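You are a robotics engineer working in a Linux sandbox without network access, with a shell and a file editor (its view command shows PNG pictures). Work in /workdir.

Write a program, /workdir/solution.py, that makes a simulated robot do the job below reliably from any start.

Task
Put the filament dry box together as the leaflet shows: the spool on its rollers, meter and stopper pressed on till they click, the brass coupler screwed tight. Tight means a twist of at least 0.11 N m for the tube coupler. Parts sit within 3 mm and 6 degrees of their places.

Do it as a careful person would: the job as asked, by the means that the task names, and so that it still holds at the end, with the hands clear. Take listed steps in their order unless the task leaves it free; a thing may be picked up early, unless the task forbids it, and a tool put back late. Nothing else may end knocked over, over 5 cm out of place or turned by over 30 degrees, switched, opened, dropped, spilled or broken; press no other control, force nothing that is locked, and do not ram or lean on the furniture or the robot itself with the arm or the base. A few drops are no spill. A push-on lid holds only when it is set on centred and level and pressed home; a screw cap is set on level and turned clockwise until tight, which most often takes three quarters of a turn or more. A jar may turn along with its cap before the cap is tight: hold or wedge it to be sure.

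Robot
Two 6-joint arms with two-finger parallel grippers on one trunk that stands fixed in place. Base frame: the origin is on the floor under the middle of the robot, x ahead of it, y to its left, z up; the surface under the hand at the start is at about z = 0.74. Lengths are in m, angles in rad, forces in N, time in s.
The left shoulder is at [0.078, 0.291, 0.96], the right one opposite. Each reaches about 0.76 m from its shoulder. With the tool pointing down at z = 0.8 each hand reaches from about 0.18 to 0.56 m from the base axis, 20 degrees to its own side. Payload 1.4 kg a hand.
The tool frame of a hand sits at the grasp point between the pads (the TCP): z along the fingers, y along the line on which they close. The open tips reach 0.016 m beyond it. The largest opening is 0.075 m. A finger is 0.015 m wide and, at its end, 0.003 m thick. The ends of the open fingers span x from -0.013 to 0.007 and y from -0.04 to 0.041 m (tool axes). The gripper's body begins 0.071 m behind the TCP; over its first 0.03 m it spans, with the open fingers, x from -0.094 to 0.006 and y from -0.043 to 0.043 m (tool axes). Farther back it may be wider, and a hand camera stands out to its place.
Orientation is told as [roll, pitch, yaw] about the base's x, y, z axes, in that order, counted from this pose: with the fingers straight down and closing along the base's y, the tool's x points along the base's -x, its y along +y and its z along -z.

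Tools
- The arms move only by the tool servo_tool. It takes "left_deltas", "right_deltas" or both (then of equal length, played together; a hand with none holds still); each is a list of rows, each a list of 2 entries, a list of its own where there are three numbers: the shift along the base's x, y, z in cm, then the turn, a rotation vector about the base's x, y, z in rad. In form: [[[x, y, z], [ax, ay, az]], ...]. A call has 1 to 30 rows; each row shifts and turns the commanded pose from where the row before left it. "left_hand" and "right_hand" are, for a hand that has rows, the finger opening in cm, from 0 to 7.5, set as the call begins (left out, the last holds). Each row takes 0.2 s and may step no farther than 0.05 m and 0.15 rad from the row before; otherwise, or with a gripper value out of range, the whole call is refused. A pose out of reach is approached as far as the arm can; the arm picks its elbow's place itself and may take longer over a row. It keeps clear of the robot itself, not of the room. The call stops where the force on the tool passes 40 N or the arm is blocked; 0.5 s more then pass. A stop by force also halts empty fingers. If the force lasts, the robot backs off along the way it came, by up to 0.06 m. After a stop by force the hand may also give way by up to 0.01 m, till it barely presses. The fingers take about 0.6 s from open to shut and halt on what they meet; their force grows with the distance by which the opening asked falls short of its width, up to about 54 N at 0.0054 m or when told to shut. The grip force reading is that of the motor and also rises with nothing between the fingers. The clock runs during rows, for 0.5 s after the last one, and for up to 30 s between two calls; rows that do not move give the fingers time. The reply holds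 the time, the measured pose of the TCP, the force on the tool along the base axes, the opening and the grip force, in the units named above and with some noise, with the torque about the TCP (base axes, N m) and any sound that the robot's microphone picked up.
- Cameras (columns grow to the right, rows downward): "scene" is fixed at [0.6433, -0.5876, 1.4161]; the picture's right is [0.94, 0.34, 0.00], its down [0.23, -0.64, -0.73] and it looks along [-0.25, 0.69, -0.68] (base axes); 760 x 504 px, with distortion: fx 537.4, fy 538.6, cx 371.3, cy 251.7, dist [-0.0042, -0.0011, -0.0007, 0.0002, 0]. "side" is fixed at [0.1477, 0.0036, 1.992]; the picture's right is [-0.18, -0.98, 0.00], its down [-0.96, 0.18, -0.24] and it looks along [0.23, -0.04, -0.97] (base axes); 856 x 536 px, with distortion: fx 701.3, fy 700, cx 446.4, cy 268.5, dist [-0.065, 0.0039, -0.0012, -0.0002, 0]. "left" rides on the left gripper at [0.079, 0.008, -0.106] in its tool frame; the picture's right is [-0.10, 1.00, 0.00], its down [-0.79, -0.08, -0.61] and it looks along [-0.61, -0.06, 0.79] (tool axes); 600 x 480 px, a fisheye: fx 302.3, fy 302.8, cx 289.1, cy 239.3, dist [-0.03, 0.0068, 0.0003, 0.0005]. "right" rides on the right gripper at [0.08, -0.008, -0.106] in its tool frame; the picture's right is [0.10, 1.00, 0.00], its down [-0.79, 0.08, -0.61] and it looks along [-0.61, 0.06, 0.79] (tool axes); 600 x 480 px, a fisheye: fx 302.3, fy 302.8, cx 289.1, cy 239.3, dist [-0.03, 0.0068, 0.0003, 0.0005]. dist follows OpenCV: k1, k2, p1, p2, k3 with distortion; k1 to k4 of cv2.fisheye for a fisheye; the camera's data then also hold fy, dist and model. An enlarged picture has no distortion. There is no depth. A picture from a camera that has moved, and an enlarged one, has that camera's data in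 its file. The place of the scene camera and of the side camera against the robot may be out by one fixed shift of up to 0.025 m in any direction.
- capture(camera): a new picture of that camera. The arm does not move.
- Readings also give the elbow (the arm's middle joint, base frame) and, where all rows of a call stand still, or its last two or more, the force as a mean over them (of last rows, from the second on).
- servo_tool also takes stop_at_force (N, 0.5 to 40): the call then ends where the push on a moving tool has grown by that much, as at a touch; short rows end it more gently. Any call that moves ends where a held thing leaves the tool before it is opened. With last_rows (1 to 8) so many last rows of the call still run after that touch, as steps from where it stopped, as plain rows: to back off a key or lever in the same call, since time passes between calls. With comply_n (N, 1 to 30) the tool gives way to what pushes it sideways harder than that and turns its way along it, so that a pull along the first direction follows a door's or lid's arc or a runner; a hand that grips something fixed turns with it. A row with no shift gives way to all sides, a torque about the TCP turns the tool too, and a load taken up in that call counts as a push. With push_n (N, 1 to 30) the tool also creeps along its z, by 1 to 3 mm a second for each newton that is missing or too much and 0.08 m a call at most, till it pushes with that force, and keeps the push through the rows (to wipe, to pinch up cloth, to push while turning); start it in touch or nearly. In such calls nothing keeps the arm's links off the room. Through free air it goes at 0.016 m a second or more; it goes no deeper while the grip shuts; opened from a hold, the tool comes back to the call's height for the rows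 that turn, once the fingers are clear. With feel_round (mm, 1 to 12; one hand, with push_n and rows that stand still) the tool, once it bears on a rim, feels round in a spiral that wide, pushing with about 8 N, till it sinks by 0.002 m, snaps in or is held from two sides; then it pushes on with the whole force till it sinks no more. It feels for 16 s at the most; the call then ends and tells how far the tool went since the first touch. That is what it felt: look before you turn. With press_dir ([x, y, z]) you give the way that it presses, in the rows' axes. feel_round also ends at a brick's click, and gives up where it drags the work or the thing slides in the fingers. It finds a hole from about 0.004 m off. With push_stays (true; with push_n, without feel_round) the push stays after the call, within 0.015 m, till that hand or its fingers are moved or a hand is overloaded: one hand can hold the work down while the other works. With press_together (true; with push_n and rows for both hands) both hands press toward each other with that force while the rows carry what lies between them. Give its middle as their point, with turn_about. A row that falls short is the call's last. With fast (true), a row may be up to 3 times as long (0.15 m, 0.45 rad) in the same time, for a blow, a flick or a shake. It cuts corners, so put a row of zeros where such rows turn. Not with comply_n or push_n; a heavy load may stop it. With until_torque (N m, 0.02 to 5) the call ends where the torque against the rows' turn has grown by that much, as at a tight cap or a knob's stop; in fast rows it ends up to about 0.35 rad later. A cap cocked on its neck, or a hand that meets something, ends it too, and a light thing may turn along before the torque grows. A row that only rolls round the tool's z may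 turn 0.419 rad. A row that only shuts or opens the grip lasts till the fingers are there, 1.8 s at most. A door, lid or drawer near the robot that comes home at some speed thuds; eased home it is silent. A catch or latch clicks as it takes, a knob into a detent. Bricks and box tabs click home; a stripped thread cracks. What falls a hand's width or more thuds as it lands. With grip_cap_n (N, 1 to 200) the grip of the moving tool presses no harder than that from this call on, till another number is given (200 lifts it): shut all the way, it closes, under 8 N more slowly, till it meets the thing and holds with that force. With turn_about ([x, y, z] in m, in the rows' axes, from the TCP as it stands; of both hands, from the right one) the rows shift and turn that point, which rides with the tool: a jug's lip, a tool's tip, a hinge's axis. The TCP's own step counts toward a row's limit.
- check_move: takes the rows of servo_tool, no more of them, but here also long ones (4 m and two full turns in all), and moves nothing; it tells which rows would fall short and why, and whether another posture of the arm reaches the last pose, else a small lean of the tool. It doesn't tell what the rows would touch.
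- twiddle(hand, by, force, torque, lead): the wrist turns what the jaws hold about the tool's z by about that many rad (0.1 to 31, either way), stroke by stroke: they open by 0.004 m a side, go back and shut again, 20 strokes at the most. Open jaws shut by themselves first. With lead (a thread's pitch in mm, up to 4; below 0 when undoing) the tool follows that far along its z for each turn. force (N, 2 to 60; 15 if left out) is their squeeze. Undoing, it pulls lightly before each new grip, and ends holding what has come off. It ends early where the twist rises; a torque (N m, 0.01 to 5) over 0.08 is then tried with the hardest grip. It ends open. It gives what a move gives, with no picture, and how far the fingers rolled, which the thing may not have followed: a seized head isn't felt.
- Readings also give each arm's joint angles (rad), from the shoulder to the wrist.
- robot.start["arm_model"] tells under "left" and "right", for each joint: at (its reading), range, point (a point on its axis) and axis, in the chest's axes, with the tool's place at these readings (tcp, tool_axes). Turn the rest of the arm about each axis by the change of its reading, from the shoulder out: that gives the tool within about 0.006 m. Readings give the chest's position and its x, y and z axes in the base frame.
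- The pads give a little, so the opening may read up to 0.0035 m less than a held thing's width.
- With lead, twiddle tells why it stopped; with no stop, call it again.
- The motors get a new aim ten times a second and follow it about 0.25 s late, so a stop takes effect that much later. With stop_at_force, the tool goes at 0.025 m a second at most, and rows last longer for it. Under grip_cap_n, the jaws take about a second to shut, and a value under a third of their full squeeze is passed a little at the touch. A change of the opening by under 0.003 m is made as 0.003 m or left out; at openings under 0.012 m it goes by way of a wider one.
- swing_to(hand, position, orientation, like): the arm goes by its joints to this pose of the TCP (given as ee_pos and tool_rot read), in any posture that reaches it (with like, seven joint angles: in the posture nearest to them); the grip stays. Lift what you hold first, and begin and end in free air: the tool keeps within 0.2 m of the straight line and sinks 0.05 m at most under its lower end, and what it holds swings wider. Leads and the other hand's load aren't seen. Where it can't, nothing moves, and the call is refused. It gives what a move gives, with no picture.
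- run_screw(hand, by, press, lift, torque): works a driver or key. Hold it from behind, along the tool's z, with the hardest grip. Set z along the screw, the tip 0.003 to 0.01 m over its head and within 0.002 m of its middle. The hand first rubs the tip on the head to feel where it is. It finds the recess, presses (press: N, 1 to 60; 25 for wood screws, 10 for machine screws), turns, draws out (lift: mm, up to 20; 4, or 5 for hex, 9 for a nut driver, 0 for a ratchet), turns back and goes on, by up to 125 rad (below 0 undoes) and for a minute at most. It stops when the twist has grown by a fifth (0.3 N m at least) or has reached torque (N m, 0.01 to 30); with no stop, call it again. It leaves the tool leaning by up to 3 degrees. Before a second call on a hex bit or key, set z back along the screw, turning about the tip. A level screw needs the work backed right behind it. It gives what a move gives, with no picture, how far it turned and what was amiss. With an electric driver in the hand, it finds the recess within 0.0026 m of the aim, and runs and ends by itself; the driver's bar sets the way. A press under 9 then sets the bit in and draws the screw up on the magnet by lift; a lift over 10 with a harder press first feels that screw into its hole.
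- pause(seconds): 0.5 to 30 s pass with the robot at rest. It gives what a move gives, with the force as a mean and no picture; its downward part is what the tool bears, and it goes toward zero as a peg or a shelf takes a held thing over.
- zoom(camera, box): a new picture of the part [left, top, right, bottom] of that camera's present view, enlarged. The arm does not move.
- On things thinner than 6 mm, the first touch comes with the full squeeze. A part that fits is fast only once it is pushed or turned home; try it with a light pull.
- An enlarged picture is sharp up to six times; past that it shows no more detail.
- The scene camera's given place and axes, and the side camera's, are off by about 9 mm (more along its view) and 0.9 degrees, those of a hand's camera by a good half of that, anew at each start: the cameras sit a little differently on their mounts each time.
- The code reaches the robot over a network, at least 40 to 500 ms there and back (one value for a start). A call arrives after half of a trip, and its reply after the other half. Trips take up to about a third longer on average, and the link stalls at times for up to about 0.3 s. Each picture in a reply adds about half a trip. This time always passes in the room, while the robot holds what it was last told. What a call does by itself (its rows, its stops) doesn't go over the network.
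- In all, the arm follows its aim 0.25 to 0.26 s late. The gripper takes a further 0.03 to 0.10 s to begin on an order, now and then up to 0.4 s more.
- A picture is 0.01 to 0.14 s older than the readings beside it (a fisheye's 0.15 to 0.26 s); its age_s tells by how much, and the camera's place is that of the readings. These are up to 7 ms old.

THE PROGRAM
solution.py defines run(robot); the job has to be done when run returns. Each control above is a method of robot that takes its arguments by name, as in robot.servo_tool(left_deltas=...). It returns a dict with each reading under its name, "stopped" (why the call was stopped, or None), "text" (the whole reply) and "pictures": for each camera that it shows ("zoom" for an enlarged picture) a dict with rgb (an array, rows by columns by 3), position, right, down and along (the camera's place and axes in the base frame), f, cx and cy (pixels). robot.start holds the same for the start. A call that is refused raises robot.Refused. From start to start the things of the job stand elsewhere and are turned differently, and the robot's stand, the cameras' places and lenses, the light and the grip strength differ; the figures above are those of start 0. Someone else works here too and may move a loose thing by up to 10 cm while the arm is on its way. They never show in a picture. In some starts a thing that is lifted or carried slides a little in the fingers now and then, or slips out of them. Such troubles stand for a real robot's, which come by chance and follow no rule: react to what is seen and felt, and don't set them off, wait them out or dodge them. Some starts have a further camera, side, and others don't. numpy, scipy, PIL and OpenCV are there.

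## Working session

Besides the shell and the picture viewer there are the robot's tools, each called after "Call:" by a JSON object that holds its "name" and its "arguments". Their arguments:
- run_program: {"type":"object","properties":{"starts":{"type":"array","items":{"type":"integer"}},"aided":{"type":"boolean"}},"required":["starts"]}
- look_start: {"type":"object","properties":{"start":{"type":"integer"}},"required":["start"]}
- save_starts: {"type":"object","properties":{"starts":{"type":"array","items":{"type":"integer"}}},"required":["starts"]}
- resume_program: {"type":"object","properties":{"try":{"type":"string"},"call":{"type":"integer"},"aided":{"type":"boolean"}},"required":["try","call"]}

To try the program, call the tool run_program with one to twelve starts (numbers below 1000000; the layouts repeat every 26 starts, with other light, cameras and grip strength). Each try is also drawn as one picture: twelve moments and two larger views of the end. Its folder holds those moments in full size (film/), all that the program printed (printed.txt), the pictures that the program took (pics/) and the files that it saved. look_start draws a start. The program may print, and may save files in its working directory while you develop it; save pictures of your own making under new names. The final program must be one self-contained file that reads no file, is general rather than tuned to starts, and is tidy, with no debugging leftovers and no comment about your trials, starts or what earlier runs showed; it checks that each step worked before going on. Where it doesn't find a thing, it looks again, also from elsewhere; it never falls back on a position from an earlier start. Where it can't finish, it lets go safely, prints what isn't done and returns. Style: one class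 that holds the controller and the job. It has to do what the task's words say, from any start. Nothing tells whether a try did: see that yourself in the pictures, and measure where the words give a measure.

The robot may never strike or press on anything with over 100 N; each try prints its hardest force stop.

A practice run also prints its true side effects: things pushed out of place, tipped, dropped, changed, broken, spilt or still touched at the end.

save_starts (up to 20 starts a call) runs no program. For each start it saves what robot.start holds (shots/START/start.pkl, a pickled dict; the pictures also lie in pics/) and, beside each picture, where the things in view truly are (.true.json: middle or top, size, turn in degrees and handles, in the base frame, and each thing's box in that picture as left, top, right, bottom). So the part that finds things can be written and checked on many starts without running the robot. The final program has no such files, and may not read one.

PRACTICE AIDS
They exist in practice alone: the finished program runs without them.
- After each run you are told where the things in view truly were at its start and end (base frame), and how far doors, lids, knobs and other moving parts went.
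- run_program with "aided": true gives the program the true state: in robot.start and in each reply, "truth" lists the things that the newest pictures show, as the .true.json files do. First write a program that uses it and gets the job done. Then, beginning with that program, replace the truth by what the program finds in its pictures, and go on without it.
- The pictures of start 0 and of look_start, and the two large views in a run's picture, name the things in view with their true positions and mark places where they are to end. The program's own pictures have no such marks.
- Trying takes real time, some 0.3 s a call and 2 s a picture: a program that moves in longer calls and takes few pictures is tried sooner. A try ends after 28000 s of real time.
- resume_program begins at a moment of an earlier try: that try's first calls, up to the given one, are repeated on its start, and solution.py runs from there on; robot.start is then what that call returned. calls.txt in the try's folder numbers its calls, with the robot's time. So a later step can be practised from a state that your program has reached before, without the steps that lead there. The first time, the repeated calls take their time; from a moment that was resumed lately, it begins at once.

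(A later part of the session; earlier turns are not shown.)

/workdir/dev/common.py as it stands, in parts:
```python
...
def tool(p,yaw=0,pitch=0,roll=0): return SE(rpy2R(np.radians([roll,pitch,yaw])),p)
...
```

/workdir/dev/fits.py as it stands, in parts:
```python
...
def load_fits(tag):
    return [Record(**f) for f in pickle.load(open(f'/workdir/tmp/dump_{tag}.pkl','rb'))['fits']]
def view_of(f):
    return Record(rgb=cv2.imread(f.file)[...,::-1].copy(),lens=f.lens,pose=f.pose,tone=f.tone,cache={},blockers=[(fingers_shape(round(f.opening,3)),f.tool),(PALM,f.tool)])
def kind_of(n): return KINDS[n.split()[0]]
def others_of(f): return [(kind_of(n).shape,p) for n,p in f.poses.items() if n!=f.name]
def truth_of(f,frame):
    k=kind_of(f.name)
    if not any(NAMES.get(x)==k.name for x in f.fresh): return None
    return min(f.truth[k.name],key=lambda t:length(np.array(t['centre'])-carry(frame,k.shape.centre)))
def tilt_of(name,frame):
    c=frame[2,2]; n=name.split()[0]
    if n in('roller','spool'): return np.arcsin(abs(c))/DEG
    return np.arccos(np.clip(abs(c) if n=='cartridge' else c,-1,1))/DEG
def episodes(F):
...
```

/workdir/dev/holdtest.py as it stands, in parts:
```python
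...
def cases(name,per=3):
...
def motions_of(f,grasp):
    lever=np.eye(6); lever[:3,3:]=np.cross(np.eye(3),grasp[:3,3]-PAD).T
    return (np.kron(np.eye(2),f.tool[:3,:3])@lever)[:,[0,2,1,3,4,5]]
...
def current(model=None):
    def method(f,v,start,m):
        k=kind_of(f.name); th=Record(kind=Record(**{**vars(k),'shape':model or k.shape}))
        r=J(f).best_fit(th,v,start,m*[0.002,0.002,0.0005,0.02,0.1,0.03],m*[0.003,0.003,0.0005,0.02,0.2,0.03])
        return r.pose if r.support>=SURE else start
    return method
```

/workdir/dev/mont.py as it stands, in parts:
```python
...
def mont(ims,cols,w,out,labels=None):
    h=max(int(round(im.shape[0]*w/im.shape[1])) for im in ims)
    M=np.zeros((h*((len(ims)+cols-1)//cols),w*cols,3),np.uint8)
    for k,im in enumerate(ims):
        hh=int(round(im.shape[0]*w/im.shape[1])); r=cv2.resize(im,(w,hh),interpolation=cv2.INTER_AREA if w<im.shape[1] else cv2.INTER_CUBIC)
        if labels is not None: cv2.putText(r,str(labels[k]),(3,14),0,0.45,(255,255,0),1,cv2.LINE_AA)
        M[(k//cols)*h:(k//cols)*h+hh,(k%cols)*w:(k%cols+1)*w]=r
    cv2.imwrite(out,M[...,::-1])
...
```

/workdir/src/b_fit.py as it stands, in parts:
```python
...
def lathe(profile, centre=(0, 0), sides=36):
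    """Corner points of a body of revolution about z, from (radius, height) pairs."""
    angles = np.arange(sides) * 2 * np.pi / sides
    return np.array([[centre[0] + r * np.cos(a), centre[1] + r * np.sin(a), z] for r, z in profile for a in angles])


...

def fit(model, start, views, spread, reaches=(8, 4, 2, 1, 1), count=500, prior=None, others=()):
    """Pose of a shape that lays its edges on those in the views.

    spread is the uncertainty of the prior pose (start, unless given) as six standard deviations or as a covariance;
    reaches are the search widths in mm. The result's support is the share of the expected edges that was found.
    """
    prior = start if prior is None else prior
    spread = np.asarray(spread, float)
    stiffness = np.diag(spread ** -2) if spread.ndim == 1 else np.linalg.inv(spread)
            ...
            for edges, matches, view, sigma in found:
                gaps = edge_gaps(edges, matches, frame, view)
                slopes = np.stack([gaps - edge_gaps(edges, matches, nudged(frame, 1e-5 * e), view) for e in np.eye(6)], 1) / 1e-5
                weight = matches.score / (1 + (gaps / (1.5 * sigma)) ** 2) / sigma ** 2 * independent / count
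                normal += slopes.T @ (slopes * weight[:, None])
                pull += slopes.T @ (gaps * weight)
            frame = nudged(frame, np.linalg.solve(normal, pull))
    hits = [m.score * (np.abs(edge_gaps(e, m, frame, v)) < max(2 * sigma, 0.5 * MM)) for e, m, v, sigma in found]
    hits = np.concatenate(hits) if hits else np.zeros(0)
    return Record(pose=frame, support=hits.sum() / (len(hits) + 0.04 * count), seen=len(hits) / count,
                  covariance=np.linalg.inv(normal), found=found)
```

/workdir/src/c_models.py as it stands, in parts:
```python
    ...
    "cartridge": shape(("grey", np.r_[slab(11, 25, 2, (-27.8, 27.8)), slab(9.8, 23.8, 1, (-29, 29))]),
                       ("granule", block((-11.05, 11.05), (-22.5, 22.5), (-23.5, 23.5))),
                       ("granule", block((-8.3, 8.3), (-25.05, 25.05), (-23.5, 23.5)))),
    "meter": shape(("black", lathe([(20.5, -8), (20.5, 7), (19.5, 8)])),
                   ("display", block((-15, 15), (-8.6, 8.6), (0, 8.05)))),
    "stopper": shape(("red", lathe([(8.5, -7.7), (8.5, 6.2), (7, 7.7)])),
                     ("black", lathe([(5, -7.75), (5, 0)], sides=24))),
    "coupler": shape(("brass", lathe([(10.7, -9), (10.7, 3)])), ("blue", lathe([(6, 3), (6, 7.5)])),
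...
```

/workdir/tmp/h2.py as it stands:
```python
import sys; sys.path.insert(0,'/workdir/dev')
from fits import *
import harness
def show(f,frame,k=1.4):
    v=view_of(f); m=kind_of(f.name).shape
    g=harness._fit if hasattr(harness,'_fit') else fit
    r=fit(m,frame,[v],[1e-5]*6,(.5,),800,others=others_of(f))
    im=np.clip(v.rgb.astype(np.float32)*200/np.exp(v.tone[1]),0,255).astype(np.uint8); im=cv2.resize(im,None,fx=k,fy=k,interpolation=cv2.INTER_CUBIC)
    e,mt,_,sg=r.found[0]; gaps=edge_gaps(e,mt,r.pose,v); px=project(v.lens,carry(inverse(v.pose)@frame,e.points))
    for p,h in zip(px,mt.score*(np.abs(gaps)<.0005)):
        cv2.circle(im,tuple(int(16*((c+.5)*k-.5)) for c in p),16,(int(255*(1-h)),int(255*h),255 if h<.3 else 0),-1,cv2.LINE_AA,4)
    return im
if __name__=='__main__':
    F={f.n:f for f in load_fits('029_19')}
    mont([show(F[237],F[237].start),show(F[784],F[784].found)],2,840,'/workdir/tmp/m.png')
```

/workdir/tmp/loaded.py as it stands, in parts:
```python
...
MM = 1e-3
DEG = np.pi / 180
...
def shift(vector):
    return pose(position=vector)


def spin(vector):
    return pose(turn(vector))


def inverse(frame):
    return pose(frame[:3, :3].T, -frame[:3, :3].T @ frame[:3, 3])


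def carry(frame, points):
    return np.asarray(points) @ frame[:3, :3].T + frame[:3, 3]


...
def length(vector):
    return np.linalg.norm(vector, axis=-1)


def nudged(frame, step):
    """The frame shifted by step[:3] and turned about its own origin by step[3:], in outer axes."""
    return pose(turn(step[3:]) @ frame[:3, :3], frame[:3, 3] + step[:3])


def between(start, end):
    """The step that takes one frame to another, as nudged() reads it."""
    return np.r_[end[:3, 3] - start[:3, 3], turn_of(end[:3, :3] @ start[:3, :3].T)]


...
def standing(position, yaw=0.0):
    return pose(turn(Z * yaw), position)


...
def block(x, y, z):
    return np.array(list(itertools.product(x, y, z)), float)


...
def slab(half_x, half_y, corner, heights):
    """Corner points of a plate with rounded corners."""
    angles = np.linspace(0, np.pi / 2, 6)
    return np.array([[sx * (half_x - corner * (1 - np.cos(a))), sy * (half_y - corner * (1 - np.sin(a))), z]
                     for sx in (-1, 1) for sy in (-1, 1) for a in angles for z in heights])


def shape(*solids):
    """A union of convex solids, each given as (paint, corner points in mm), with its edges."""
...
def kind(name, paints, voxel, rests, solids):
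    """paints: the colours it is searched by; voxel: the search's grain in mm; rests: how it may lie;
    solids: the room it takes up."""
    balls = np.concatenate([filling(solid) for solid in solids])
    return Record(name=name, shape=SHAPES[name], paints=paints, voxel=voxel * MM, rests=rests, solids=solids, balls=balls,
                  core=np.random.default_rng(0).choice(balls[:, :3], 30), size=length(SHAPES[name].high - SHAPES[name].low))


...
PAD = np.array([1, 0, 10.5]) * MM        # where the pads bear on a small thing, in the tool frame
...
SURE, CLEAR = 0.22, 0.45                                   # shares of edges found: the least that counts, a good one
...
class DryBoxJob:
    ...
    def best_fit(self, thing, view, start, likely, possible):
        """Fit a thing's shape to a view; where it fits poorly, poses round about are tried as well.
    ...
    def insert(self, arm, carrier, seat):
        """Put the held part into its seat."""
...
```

```bash
cd /workdir; cat > tmp/h5.py <<'E'
import sys; sys.path.insert(0,'/workdir/dev')
from holdtest import *
from h2 import show
W=[("granule",block((-11.05,11.05),(-21.4,21.4),(-22.1,22.1))),("granule",block((-7.25,7.25),(-25.05,25.05),(-22.1,22.1)))]
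KINDS['cartridge'].shape=shape(("grey", np.r_[slab(11, 25, 2, (-27.8, 27.8)), slab(9.8, 23.8, 1, (-29, 29))]),*W)
ims=[];L=[]
for f in cases('cartridge'):
    if f.tag+'/'+str(f.n) in ['17/209','19/197','19/209','19/705','19/789','17/183'] and f.n not in L:
        L.append(f.n); v=view_of(f); t=f.tool@f.ref; m=motions_of(f,f.ref); r=current()(f,v,t,m)
        print(f.tag,f.n,mm(between(f.ref,inverse(f.tool)@r)))
        ims+=[show(f,t,1)[60:540,60:540],show(f,r,1)[60:540,60:540]]
mont(ims,4,450,'/workdir/tmp/m.png')
E
cd tmp; python3 h5.py
```

```text
17 183 [ 0.  -0.1 -1.1  1.2 22.5 -2.7]
17 209 [  -3.3   -0.1    1.    -0.8 -109.     0.8]
19 197 [ -1.7  -0.3  12.7  18.7  15.8 -17.7]
19 705 [  4.5  -0.1   1.3  -2.6 160.1   0.4]
19 789 [ -10.3    0.1   -6.3  -28.2 -469.1  -10.2]
```

View /workdir/tmp/m.png

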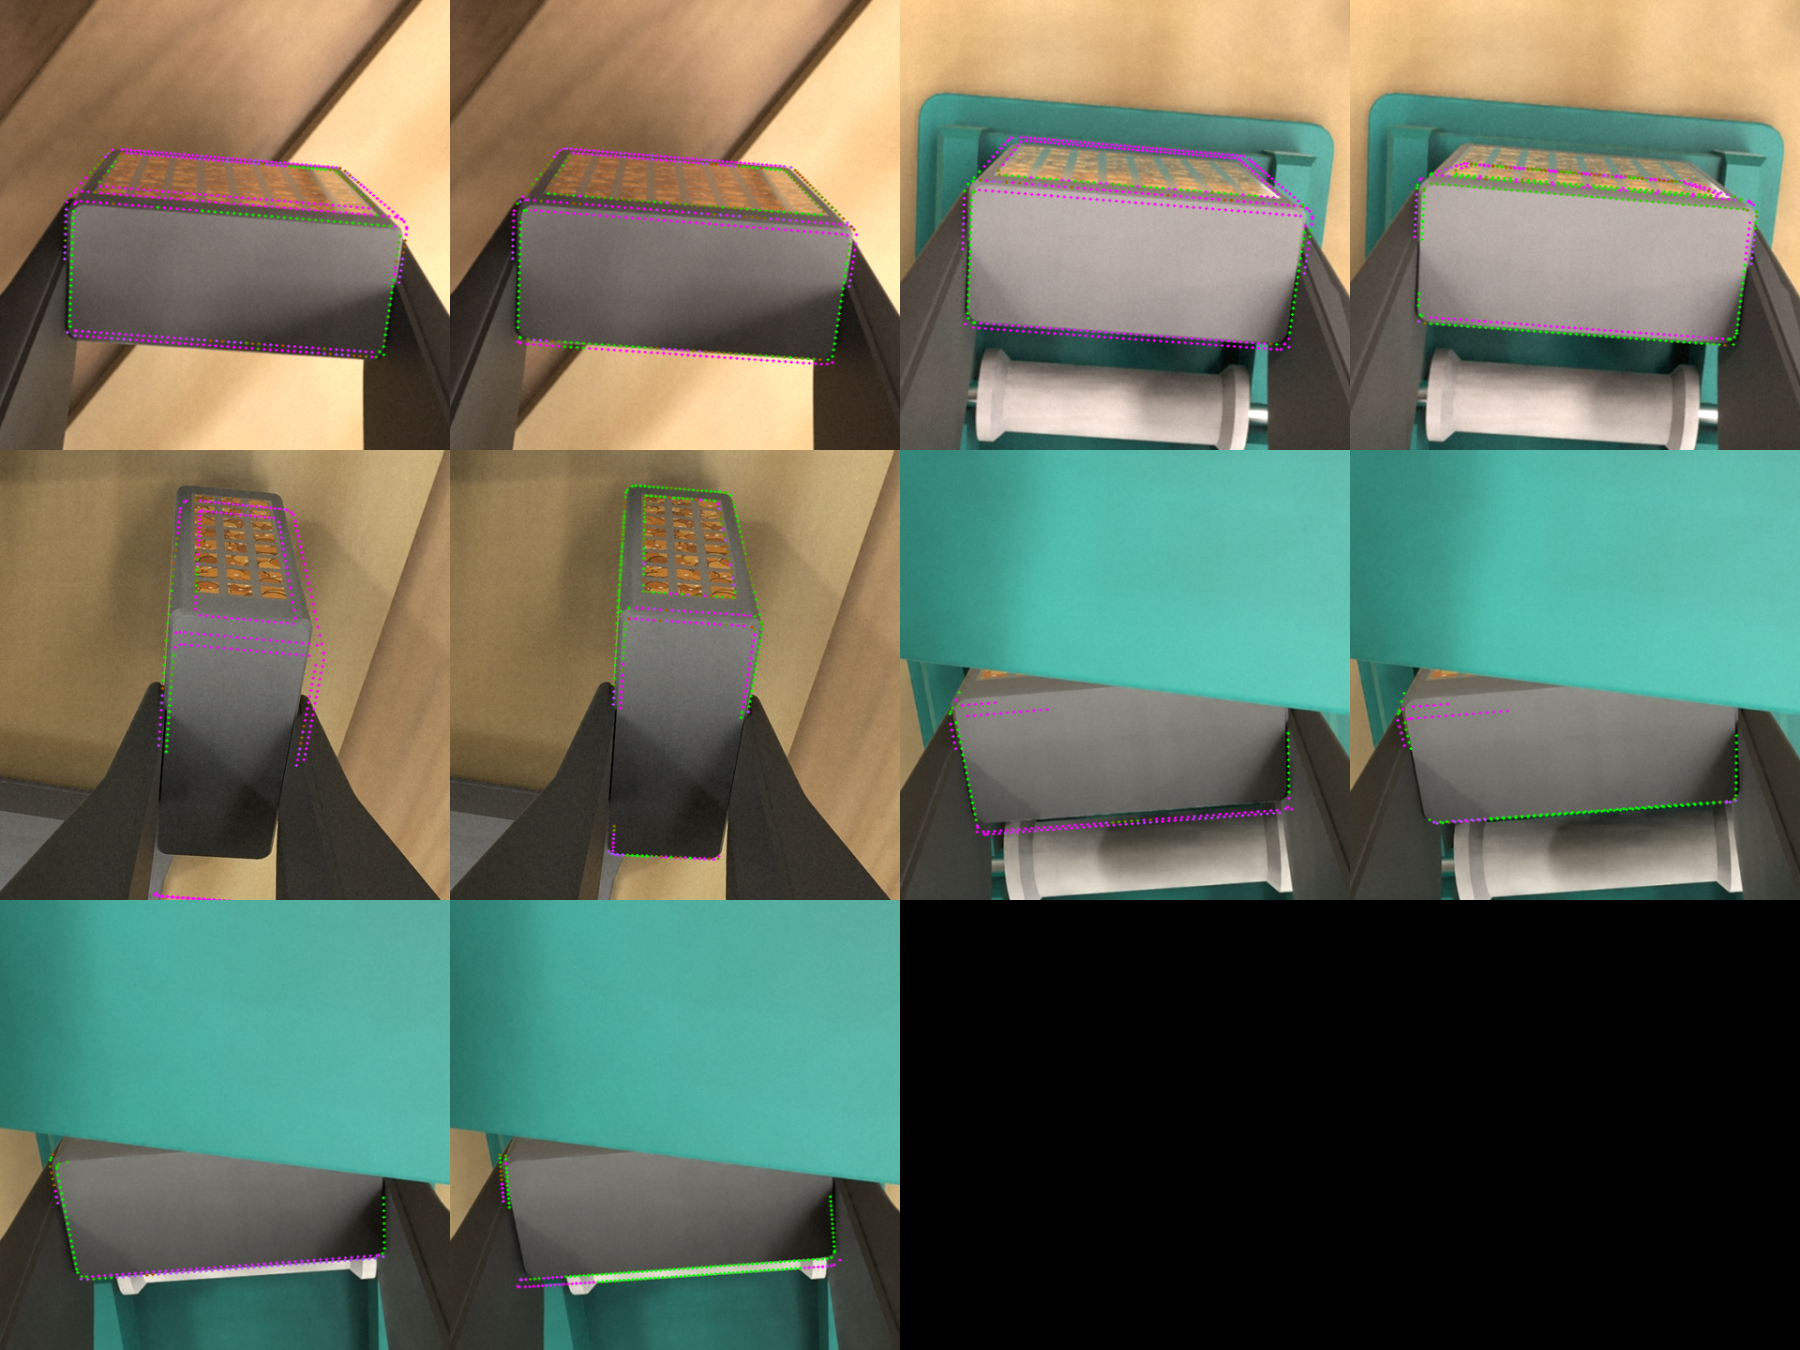

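```bash
cd /workdir; python3 - <<'E'
import sys; sys.path.insert(0,'dev'); from edit import *
sub('src/c_models.py',('''("granule", block((-11.05, 11.05), (-22.5, 22.5), (-23.5, 23.5))),
                       ("granule", block((-8.3, 8.3), (-25.05, 25.05), (-23.5, 23.5)))),''','''("granule", block((-11.05, 11.05), (-21.4, 21.4), (-22.1, 22.1))),
                       ("granule", block((-7.25, 7.25), (-25.05, 25.05), (-22.1, 22.1)))),'''),
('block((-15, 15), (-8.6, 8.6), (0, 8.05))','block((-15.2, 15.2), (-8.8, 8.8), (0, 8.05))'),
('''    "stopper": shape(("red", lathe([(8.5, -7.7), (8.5, 6.2), (7, 7.7)])),
                     ("black", lathe([(5, -7.75), (5, 0)], sides=24))),''','''    "stopper": shape(("red", lathe([(8.5, -7.7), (8.5, 6.2), (7, 7.7)])), ("any", lathe([(5.2, -7.75), (5.2, 0)], sides=24))),'''))
sub('src/b_fit.py',('''    return Record(pose=frame, support=hits.sum() / (len(hits) + 0.04 * count), seen=len(hits) / count,
                  covariance=np.linalg.inv(normal), found=found)''','''    return Record(pose=frame, support=hits.sum() / (len(hits) + 0.04 * count), seen=len(hits) / count, explained=explained,
                  found=found)'''),
('''    hits = np.concatenate(hits) if hits else np.zeros(0)
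''','''    explained = sum(distinct_length(matches, each) for (_, matches, _, _), each in zip(found, hits))
    hits = np.concatenate(hits) if hits else np.zeros(0)
'''),
('''def fit(model, start''','''def distinct_length(matches, hits, grain=1.5 * MM):
    """The length of the edges in a picture that were hit, each stretch of them counted once."""
    order = np.argsort(-hits)
    _, first = np.unique(np.round(matches.pixels[order] / matches.scale / grain), axis=0, return_index=True)
    return hits[order[first]].sum() * grain


def fit(model, start'''))
E
grep -n "covariance" src/*.py dev/*.py | head; cat > dev/seqtest.py <<'E'
from fits import *
import harness
harness.fit=fit
class J(DryBoxJob):
    def __init__(s): s.random=np.random.default_rng(0)
    def others(s,t): return others_of(s.f)
def eps(name):
    out=[]
    for tag in '15 17 18 19 20 24 11'.split():
        F=load_fits('029_'+tag); nxt={f.n:g for f,g in zip(F,F[1:])}
        for ep in episodes(F):
            t=truth_of(ep[0],ep[0].start)
            if not ep[0].name.startswith(name) or not t or abs(t['tilt']-tilt_of(name,ep[0].start))>8 and not(name=='stopper' and t['tilt']>170): continue
            for f in ep:
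                f.tag=tag; f.off=None; g=nxt.get(f.n)
                if g and g.n==f.n+1 and g.name in('base','hood') and g.name!=name and g.support>.2 and (c:=truth_of(g,g.found)) and c['tilt']<2:
                    C=standing(np.array(c['centre']),c['yaw']*DEG)@shift(-kind_of(g.name).shape.centre)
                    if C[:3,0]@g.found[:3,0]<0: C=C@spin(Z*np.pi)
                    p=carry(inverse(g.found),f.found[:3,3]); f.off=f.found[:3,3]-carry(C,p)
            out.append(ep[:9])
    return out
def motions_of(f,grasp):
    lever=np.eye(6); lever[:3,3:]=np.cross(np.eye(3),grasp[:3,3]-PAD).T
    return (np.kron(np.eye(2),f.tool[:3,:3])@lever)[:,[0,2,1,3,4,5]]
def test(name,method,EP,modes=(0,1)):
    for k in modes:
        rng=np.random.default_rng(1); E=[]; t0=time.process_time(); job=J(); kind=kind_of(name)
        for ep in EP:
            f=ep[0]; grasp=inverse(f.tool)@f.start
            if k:
                m=motions_of(f,grasp); up=f.tool[2,:3]*rng.uniform(0,.013)
                grasp=inverse(f.tool)@nudged(f.start,m@(rng.normal(size=6)*[.0015,.001,0,0,.08,0]+[up[0],up[2],0,0,0,0]))
            for f in ep[:5 if k else 9]:
                job.f=f; r=method(job,Record(kind=kind),view_of(f),f.tool@grasp,motions_of(f,grasp)); grasp=inverse(f.tool)@r
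                t=truth_of(f,r)
                if t and f.off is not None:
                    d=carry(r,kind.shape.centre)-t['centre']-f.off; tt=min(t['tilt'],180-t['tilt'])
                    if name in('roller','spool'): tt=tilt_of(name,r)
                    E.append((length(d[:2])*1e3,d[2]*1e3,abs(tt-tilt_of(name,r)),f.tag+'/'+str(f.n)))
        e=np.array([x[:3] for x in E]); e[:,1]=np.abs(e[:,1]-np.median(e[:,1])); bad=(e[:,0]>3)|(e[:,1]>3.5)|(e[:,2]>5)
        print(f'  {name} {["still","slid "][k]} n={len(e)} xy',np.percentile(e[:,0],[50,80,95]),'z',np.percentile(e[:,1],[50,80,95]),'deg',np.percentile(e[:,2],[50,80,95]),'bad',bad.sum(),[x[3] for x,b in zip(E,bad) if b][::2][:6],f'{time.process_time()-t0:.0f}s',flush=True)
def old(job,th,v,start,m):
    r=job.best_fit(th,v,start,m*[0.002,0.002,0.0005,0.02,0.1,0.03],m*[0.003,0.003,0.0005,0.02,0.2,0.03])
    return r.pose if r.support>=SURE else start
def none(job,th,v,start,m): return start
def new(tight=(.001,.02),gain=1.15,turn=2.5,const=.006,clear=CLEAR,wide=(.003,.1)):
    def method(job,th,v,start,m):
        attempt=functools.partial(fit,th.kind.shape,views=[v],count=int(400+5000*th.kind.size),others=job.others(th))
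        L=m*[tight[0],tight[0],.0005,.01,tight[1],.015]; W=m*[wide[0],wide[0],.0005,.015,wide[1],.02]
        kept=attempt(start,spread=L@L.T,reaches=(3,2,1,.7,.5)); best,merit=kept,gain*kept.explained+const
        down=-m[:,:2]@m[2,:2]
        steps=[down*d for d in(0,.005,.010,.015)]+[m@[.004*np.cos(b),.004*np.sin(b),0,0,s,0] for b,s in zip(np.arange(6)*2.4,(.15,-.15)*3)]
        for step in steps:
            if best.support<clear:
                o=attempt(nudged(start,step),spread=W@W.T,reaches=(7,4,2,1,.7,.5)); me=o.explained/(1+turn*length(between(start,o.pose)[3:]))
                if me>merit: best,merit=o,me
        return best.pose if best.support>=SURE else start
    return method
E
cat > tmp/h6.py <<'E'
import sys; sys.path.insert(0,'/workdir/dev')
from seqtest import *
for name in sys.argv[1].split(','):
    EP=eps(name)
    for m in sys.argv[2:]: print(m); test(name,eval(m),EP,(0,) if m=='none' else (0,1))
E
timeout 570 python3 tmp/h6.py cartridge none old 'new()' > tmp/d1.txt 2>&1 & timeout 570 python3 tmp/h6.py stopper,coupler none old 'new()' > tmp/d2.txt 2>&1; wait; cat tmp/d1.txt tmp/d2.txt
```

```text
src/b_fit.py:219:    spread is the uncertainty of the prior pose (start, unless given) as six standard deviations or as a covariance;
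none
  cartridge still n=115 xy [1.  1.7 8.3] z [0.9 2.  4.6] deg [0.9 1.6 2.3] bad 27 ['17/185', '17/202', '17/214', '17/222', '19/202', '19/212'] 2s
old
  cartridge still n=115 xy [1.  1.6 7.1] z [0.5 1.3 2.8] deg [0.5 0.9 1.9] bad 13 ['15/212', '17/185', '19/573', '19/583', '19/595', '19/603'] 74s
  cartridge slid  n=74 xy [1.  1.6 4.1] z [0.6 1.3 2.6] deg [0.4 1.  3.7] bad 8 ['15/182', '17/185', '19/573', '19/583'] 56s
new()
  cartridge still n=115 xy [0.9 1.5 7.2] z [0.5 1.3 2.5] deg [0.4 0.8 1.4] bad 10 ['17/185', '19/576', '19/590', '19/600', '19/610'] 100s
  cartridge slid  n=74 xy [1.1 1.6 4.9] z [0.7 2.2 4.3] deg [0.5 1.2 6.2] bad 14 ['15/182', '15/192', '17/185', '19/576', '19/590', '24/172'] 79s
none
  stopper still n=65 xy [0.9 1.8 4.6] z [0.8 1.4 1.7] deg [0.7 2.9 5.2] bad 11 ['19/1183', '20/324', '20/336', '20/350', '20/367', '20/611'] 1s
old
  stopper still n=65 xy [1.1 2.9 6.9] z [0.9 4.3 9.8] deg [ 0.6 11.6 21.2] bad 21 ['19/1173', '19/1183', '20/324', '20/336', '20/350', '20/367'] 24s
  stopper slid  n=41 xy [ 1.1  2.9 10.2] z [0.9 3.8 9.2] deg [ 0.5 17.6 22.4] bad 13 ['17/356', '20/321', '20/331', '20/580', '20/590', '24/452'] 17s
new()
  stopper still n=65 xy [1.  2.  3.9] z [0.5 1.2 1.6] deg [0.5 1.5 3.6] bad 8 ['19/1183', '20/324', '20/357', '20/604'] 33s
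  stopper slid  n=41 xy [1.1 2.4 4.2] z [0.6 1.6 2.5] deg [ 0.5  3.7 12.5] bad 15 ['19/1086', '19/1093', '19/1183', '20/324', '20/336', '20/499'] 27s
none
  coupler still n=25 xy [0.6 0.8 1.2] z [0.9 3.  3.9] deg [0.8 1.6 1.9] bad 3 ['18/439', '18/449'] 0s
old
  coupler still n=25 xy [0.8 1.3 1.5] z [0.7 1.2 1.4] deg [0.9 6.  7. ] bad 9 ['15/462', '15/468', '15/476', '15/482', '24/546'] 14s
  coupler slid  n=16 xy [0.7 1.1 1.4] z [0.6 1.1 1.3] deg [0.7 6.7 7.3] bad 5 ['15/462', '15/468', '24/546'] 7s
new()
  coupler still n=25 xy [0.5 0.8 1. ] z [0.3 1.  1.2] deg [0.5 0.7 1.3] bad 0 [] 16s
  coupler slid  n=16 xy [0.5 0.8 1.1] z [0.6 1.1 1.7] deg [0.4 0.8 1.3] bad 0 [] 9s
```

```bash
cd /workdir; timeout 575 python3 tmp/h6.py stopper,coupler,meter,cartridge 'new(clear=.6,turn=1.5,gain=1.1,const=.004)' 'new(tight=(.0015,.03),clear=.6,turn=1.5)' > tmp/d1.txt 2>&1 & timeout 575 python3 tmp/h6.py meter,roller,spool,hood old 'new()' > tmp/d2.txt 2>&1; wait; cat tmp/d1.txt tmp/d2.txt | cut -c1-170
```

```text
new(clear=.6,turn=1.5,gain=1.1,const=.004)
  stopper still n=65 xy [0.9 2.  4.3] z [0.5 1.2 1.8] deg [0.5 1.5 3.4] bad 8 ['19/1183', '20/324', '20/357', '24/374'] 75s
  stopper slid  n=41 xy [1.1 2.4 4.1] z [0.5 1.3 9.4] deg [ 0.5  7.6 12.5] bad 13 ['19/1086', '19/1093', '19/1183', '20/324', '20/336', '20/499'] 49s
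new(tight=(.0015,.03),clear=.6,turn=1.5)
  stopper still n=65 xy [1.  1.9 3.7] z [0.5 1.  1.6] deg [0.5 1.2 2.9] bad 9 ['19/1183', '20/324', '20/336', '20/357', '20/604'] 62s
  stopper slid  n=41 xy [1.  1.8 3.4] z [0.4 1.3 1.7] deg [ 0.4  1.6 12.5] bad 9 ['19/1086', '19/1093', '19/1183', '20/324', '20/336'] 39s
new(clear=.6,turn=1.5,gain=1.1,const=.004)
  coupler still n=25 xy [0.5 0.8 1. ] z [0.3 1.  1.2] deg [0.5 0.7 1.3] bad 0 [] 29s
  coupler slid  n=16 xy [0.5 0.8 1.1] z [0.6 1.1 1.7] deg [0.4 0.8 1.3] bad 0 [] 19s
new(tight=(.0015,.03),clear=.6,turn=1.5)
  coupler still n=25 xy [0.5 0.8 1. ] z [0.4 1.  1.2] deg [0.4 0.7 1.3] bad 0 [] 31s
  coupler slid  n=16 xy [0.5 0.8 1.1] z [0.5 1.1 1.4] deg [0.4 0.7 1.3] bad 0 [] 21s
new(clear=.6,turn=1.5,gain=1.1,const=.004)
  meter still n=16 xy [1.2 2.9 3.1] z [0.5 0.7 1.2] deg [0.5 0.7 0.9] bad 3 ['24/498', '24/509'] 16s
  meter slid  n=16 xy [1.2 2.9 3.1] z [0.5 0.7 1.3] deg [0.4 0.7 1. ] bad 3 ['24/498', '24/509'] 18s
new(tight=(.0015,.03),clear=.6,turn=1.5)
  meter still n=16 xy [1.4 2.9 3.1] z [0.4 0.6 1.4] deg [0.5 0.8 1.1] bad 2 ['24/498'] 15s
  meter slid  n=16 xy [1.4 2.9 3.1] z [0.4 0.6 1.4] deg [0.5 0.8 1.1] bad 2 ['24/498'] 17s
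new(clear=.6,turn=1.5,gain=1.1,const=.004)
  cartridge still n=115 xy [1.  1.5 7.2] z [0.5 1.2 2.1] deg [0.4 0.9 1.7] bad 8 ['19/573', '19/583', '19/595', '19/603'] 142s
old
  meter still n=16 xy [1.4 2.9 3.1] z [0.3 0.9 1.3] deg [0.4 0.7 1.1] bad 2 ['24/498'] 5s
  meter slid  n=16 xy [1.4 2.9 3.1] z [0.3 0.8 1.4] deg [0.4 0.7 1.1] bad 2 ['24/498'] 5s
new()
  meter still n=16 xy [1.2 2.9 3.1] z [0.5 0.7 1.2] deg [0.5 0.7 0.9] bad 3 ['24/498', '24/509'] 4s
  meter slid  n=16 xy [1.2 2.9 3.1] z [0.5 0.7 1.3] deg [0.4 0.7 1. ] bad 3 ['24/498', '24/509'] 4s
old
  roller still n=38 xy [0.5 1.  1.6] z [0.2 0.5 0.6] deg [0. 0. 0.] bad 0 [] 6s
  roller slid  n=32 xy [0.5 1.  1.7] z [0.2 0.5 0.6] deg [0. 0. 0.] bad 0 [] 6s
new()
  roller still n=38 xy [0.5 1.  1.6] z [0.2 0.5 0.7] deg [0. 0. 0.] bad 0 [] 6s
  roller slid  n=32 xy [0.6 1.2 1.8] z [0.3 0.5 1.3] deg [0. 0. 0.] bad 0 [] 10s
old
  spool still n=18 xy [1.4 1.8 2.9] z [0.6 0.9 1.2] deg [0. 0. 0.] bad 1 ['11/259'] 32s
  spool slid  n=12 xy [1.4 1.6 2.4] z [0.5 0.9 1.3] deg [0. 0. 0.] bad 0 [] 23s
new()
  spool still n=18 xy [1.4 1.8 2.8] z [0.5 1.  1.2] deg [0. 0. 0.] bad 1 ['11/259'] 35s
  spool slid  n=12 xy [1.4 1.6 2.5] z [0.5 0.9 1.3] deg [0. 0. 0.] bad 0 [] 22s
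old
  hood still n=8 xy [1.4 1.7 2.5] z [0.5 0.8 1.1] deg [0.4 0.5 0.6] bad 0 [] 43s
  hood slid  n=5 xy [1.4 1.6 1.8] z [0.5 0.8 1.1] deg [0.3 0.4 0.5] bad 0 [] 33s
new()
  hood still n=8 xy [1.3 1.5 1.7] z [0.4 0.8 1.1] deg [0.4 0.5 0.6] bad 0 [] 47s
  hood slid  n=5 xy [1.4 1.6 1.8] z [0.5 0.8 1.1] deg [0.3 0.4 0.5] bad 0 [] 39s
```

```bash
cd /workdir; ps aux | grep -c "h6.py"; diff -r bak/src_029 src | head -60; cat dev/edit.py
```

```text
1
diff -r bak/src_029/b_fit.py src/b_fit.py
208a209,215
> def distinct_length(matches, hits, grain=1.5 * MM):
>     """The length of the edges in a picture that were hit, each stretch of them counted once."""
>     order = np.argsort(-hits)
>     _, first = np.unique(np.round(matches.pixels[order] / matches.scale / grain), axis=0, return_index=True)
>     return hits[order[first]].sum() * grain
> 
> 
235a243
>     explained = sum(distinct_length(matches, each) for (_, matches, _, _), each in zip(found, hits))
237,238c245,246
<     return Record(pose=frame, support=hits.sum() / (len(hits) + 0.04 * count), seen=len(hits) / count,
<                   covariance=np.linalg.inv(normal), found=found)
---
>     return Record(pose=frame, support=hits.sum() / (len(hits) + 0.04 * count), seen=len(hits) / count, explained=explained,
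>                   found=found)
diff -r bak/src_029/c_models.py src/c_models.py
59,60c59,60
<                        ("granule", block((-11.05, 11.05), (-22.5, 22.5), (-23.5, 23.5))),
<                        ("granule", block((-8.3, 8.3), (-25.05, 25.05), (-23.5, 23.5)))),
---
>                        ("granule", block((-11.05, 11.05), (-21.4, 21.4), (-22.1, 22.1))),
>                        ("granule", block((-7.25, 7.25), (-25.05, 25.05), (-22.1, 22.1)))),
62,64c62,63
<                    ("display", block((-15, 15), (-8.6, 8.6), (0, 8.05)))),
<     "stopper": shape(("red", lathe([(8.5, -7.7), (8.5, 6.2), (7, 7.7)])),
<                      ("black", lathe([(5, -7.75), (5, 0)], sides=24))),
---
>                    ("display", block((-15.2, 15.2), (-8.8, 8.8), (0, 8.05)))),
>     "stopper": shape(("red", lathe([(8.5, -7.7), (8.5, 6.2), (7, 7.7)])), ("any", lathe([(5.2, -7.75), (5.2, 0)], sides=24))),
def sub(p,*pairs):
    p='/workdir/src/'+p if '/' not in p else p
    s=open(p).read()
    for a,b in pairs:
        assert s.count(a)==1,(p,a,s.count(a)); s=s.replace(a,b)
    open(p,'w').write(s)
def replace_def(p,name,text):
    """replace a function/method (with decorators) by new text"""
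    import re
    p='/workdir/src/'+p if '/' not in p else p
    L=open(p).read().split('\n'); i=[k for k,l in enumerate(L) if re.match(r'\s*def '+name+r'\(',l)]; assert len(i)==1,(name,i); i=i[0]
    ind=len(L[i])-len(L[i].lstrip()); j=i+1
    while j<len(L) and (not L[j].strip() or len(L[j])-len(L[j].lstrip())>ind): j+=1
    while not L[j-1].strip(): j-=1
    while L[i-1].strip().startswith('@'): i-=1
    new=text.strip('\n').split('\n') if text.strip() else []
    if not new and i>0 and not L[i-1].strip(): i-=1
    open(p,'w').write('\n'.join(L[:i]+new+L[j:]))
```

```bash
cd /workdir; ls; wc -l src/*.py
```

```text
bak
dev
pics
runs
shots
solution.py
src
start0
states
tmp
   139 src/a_geometry.py
   247 src/b_fit.py
    81 src/c_models.py
   207 src/d_arms.py
   164 src/e_kinds.py
   154 src/f_search.py
   328 src/g_control.py
   190 src/h_survey.py
   304 src/i_hands.py
   248 src/j_job.py
  2062 total
```

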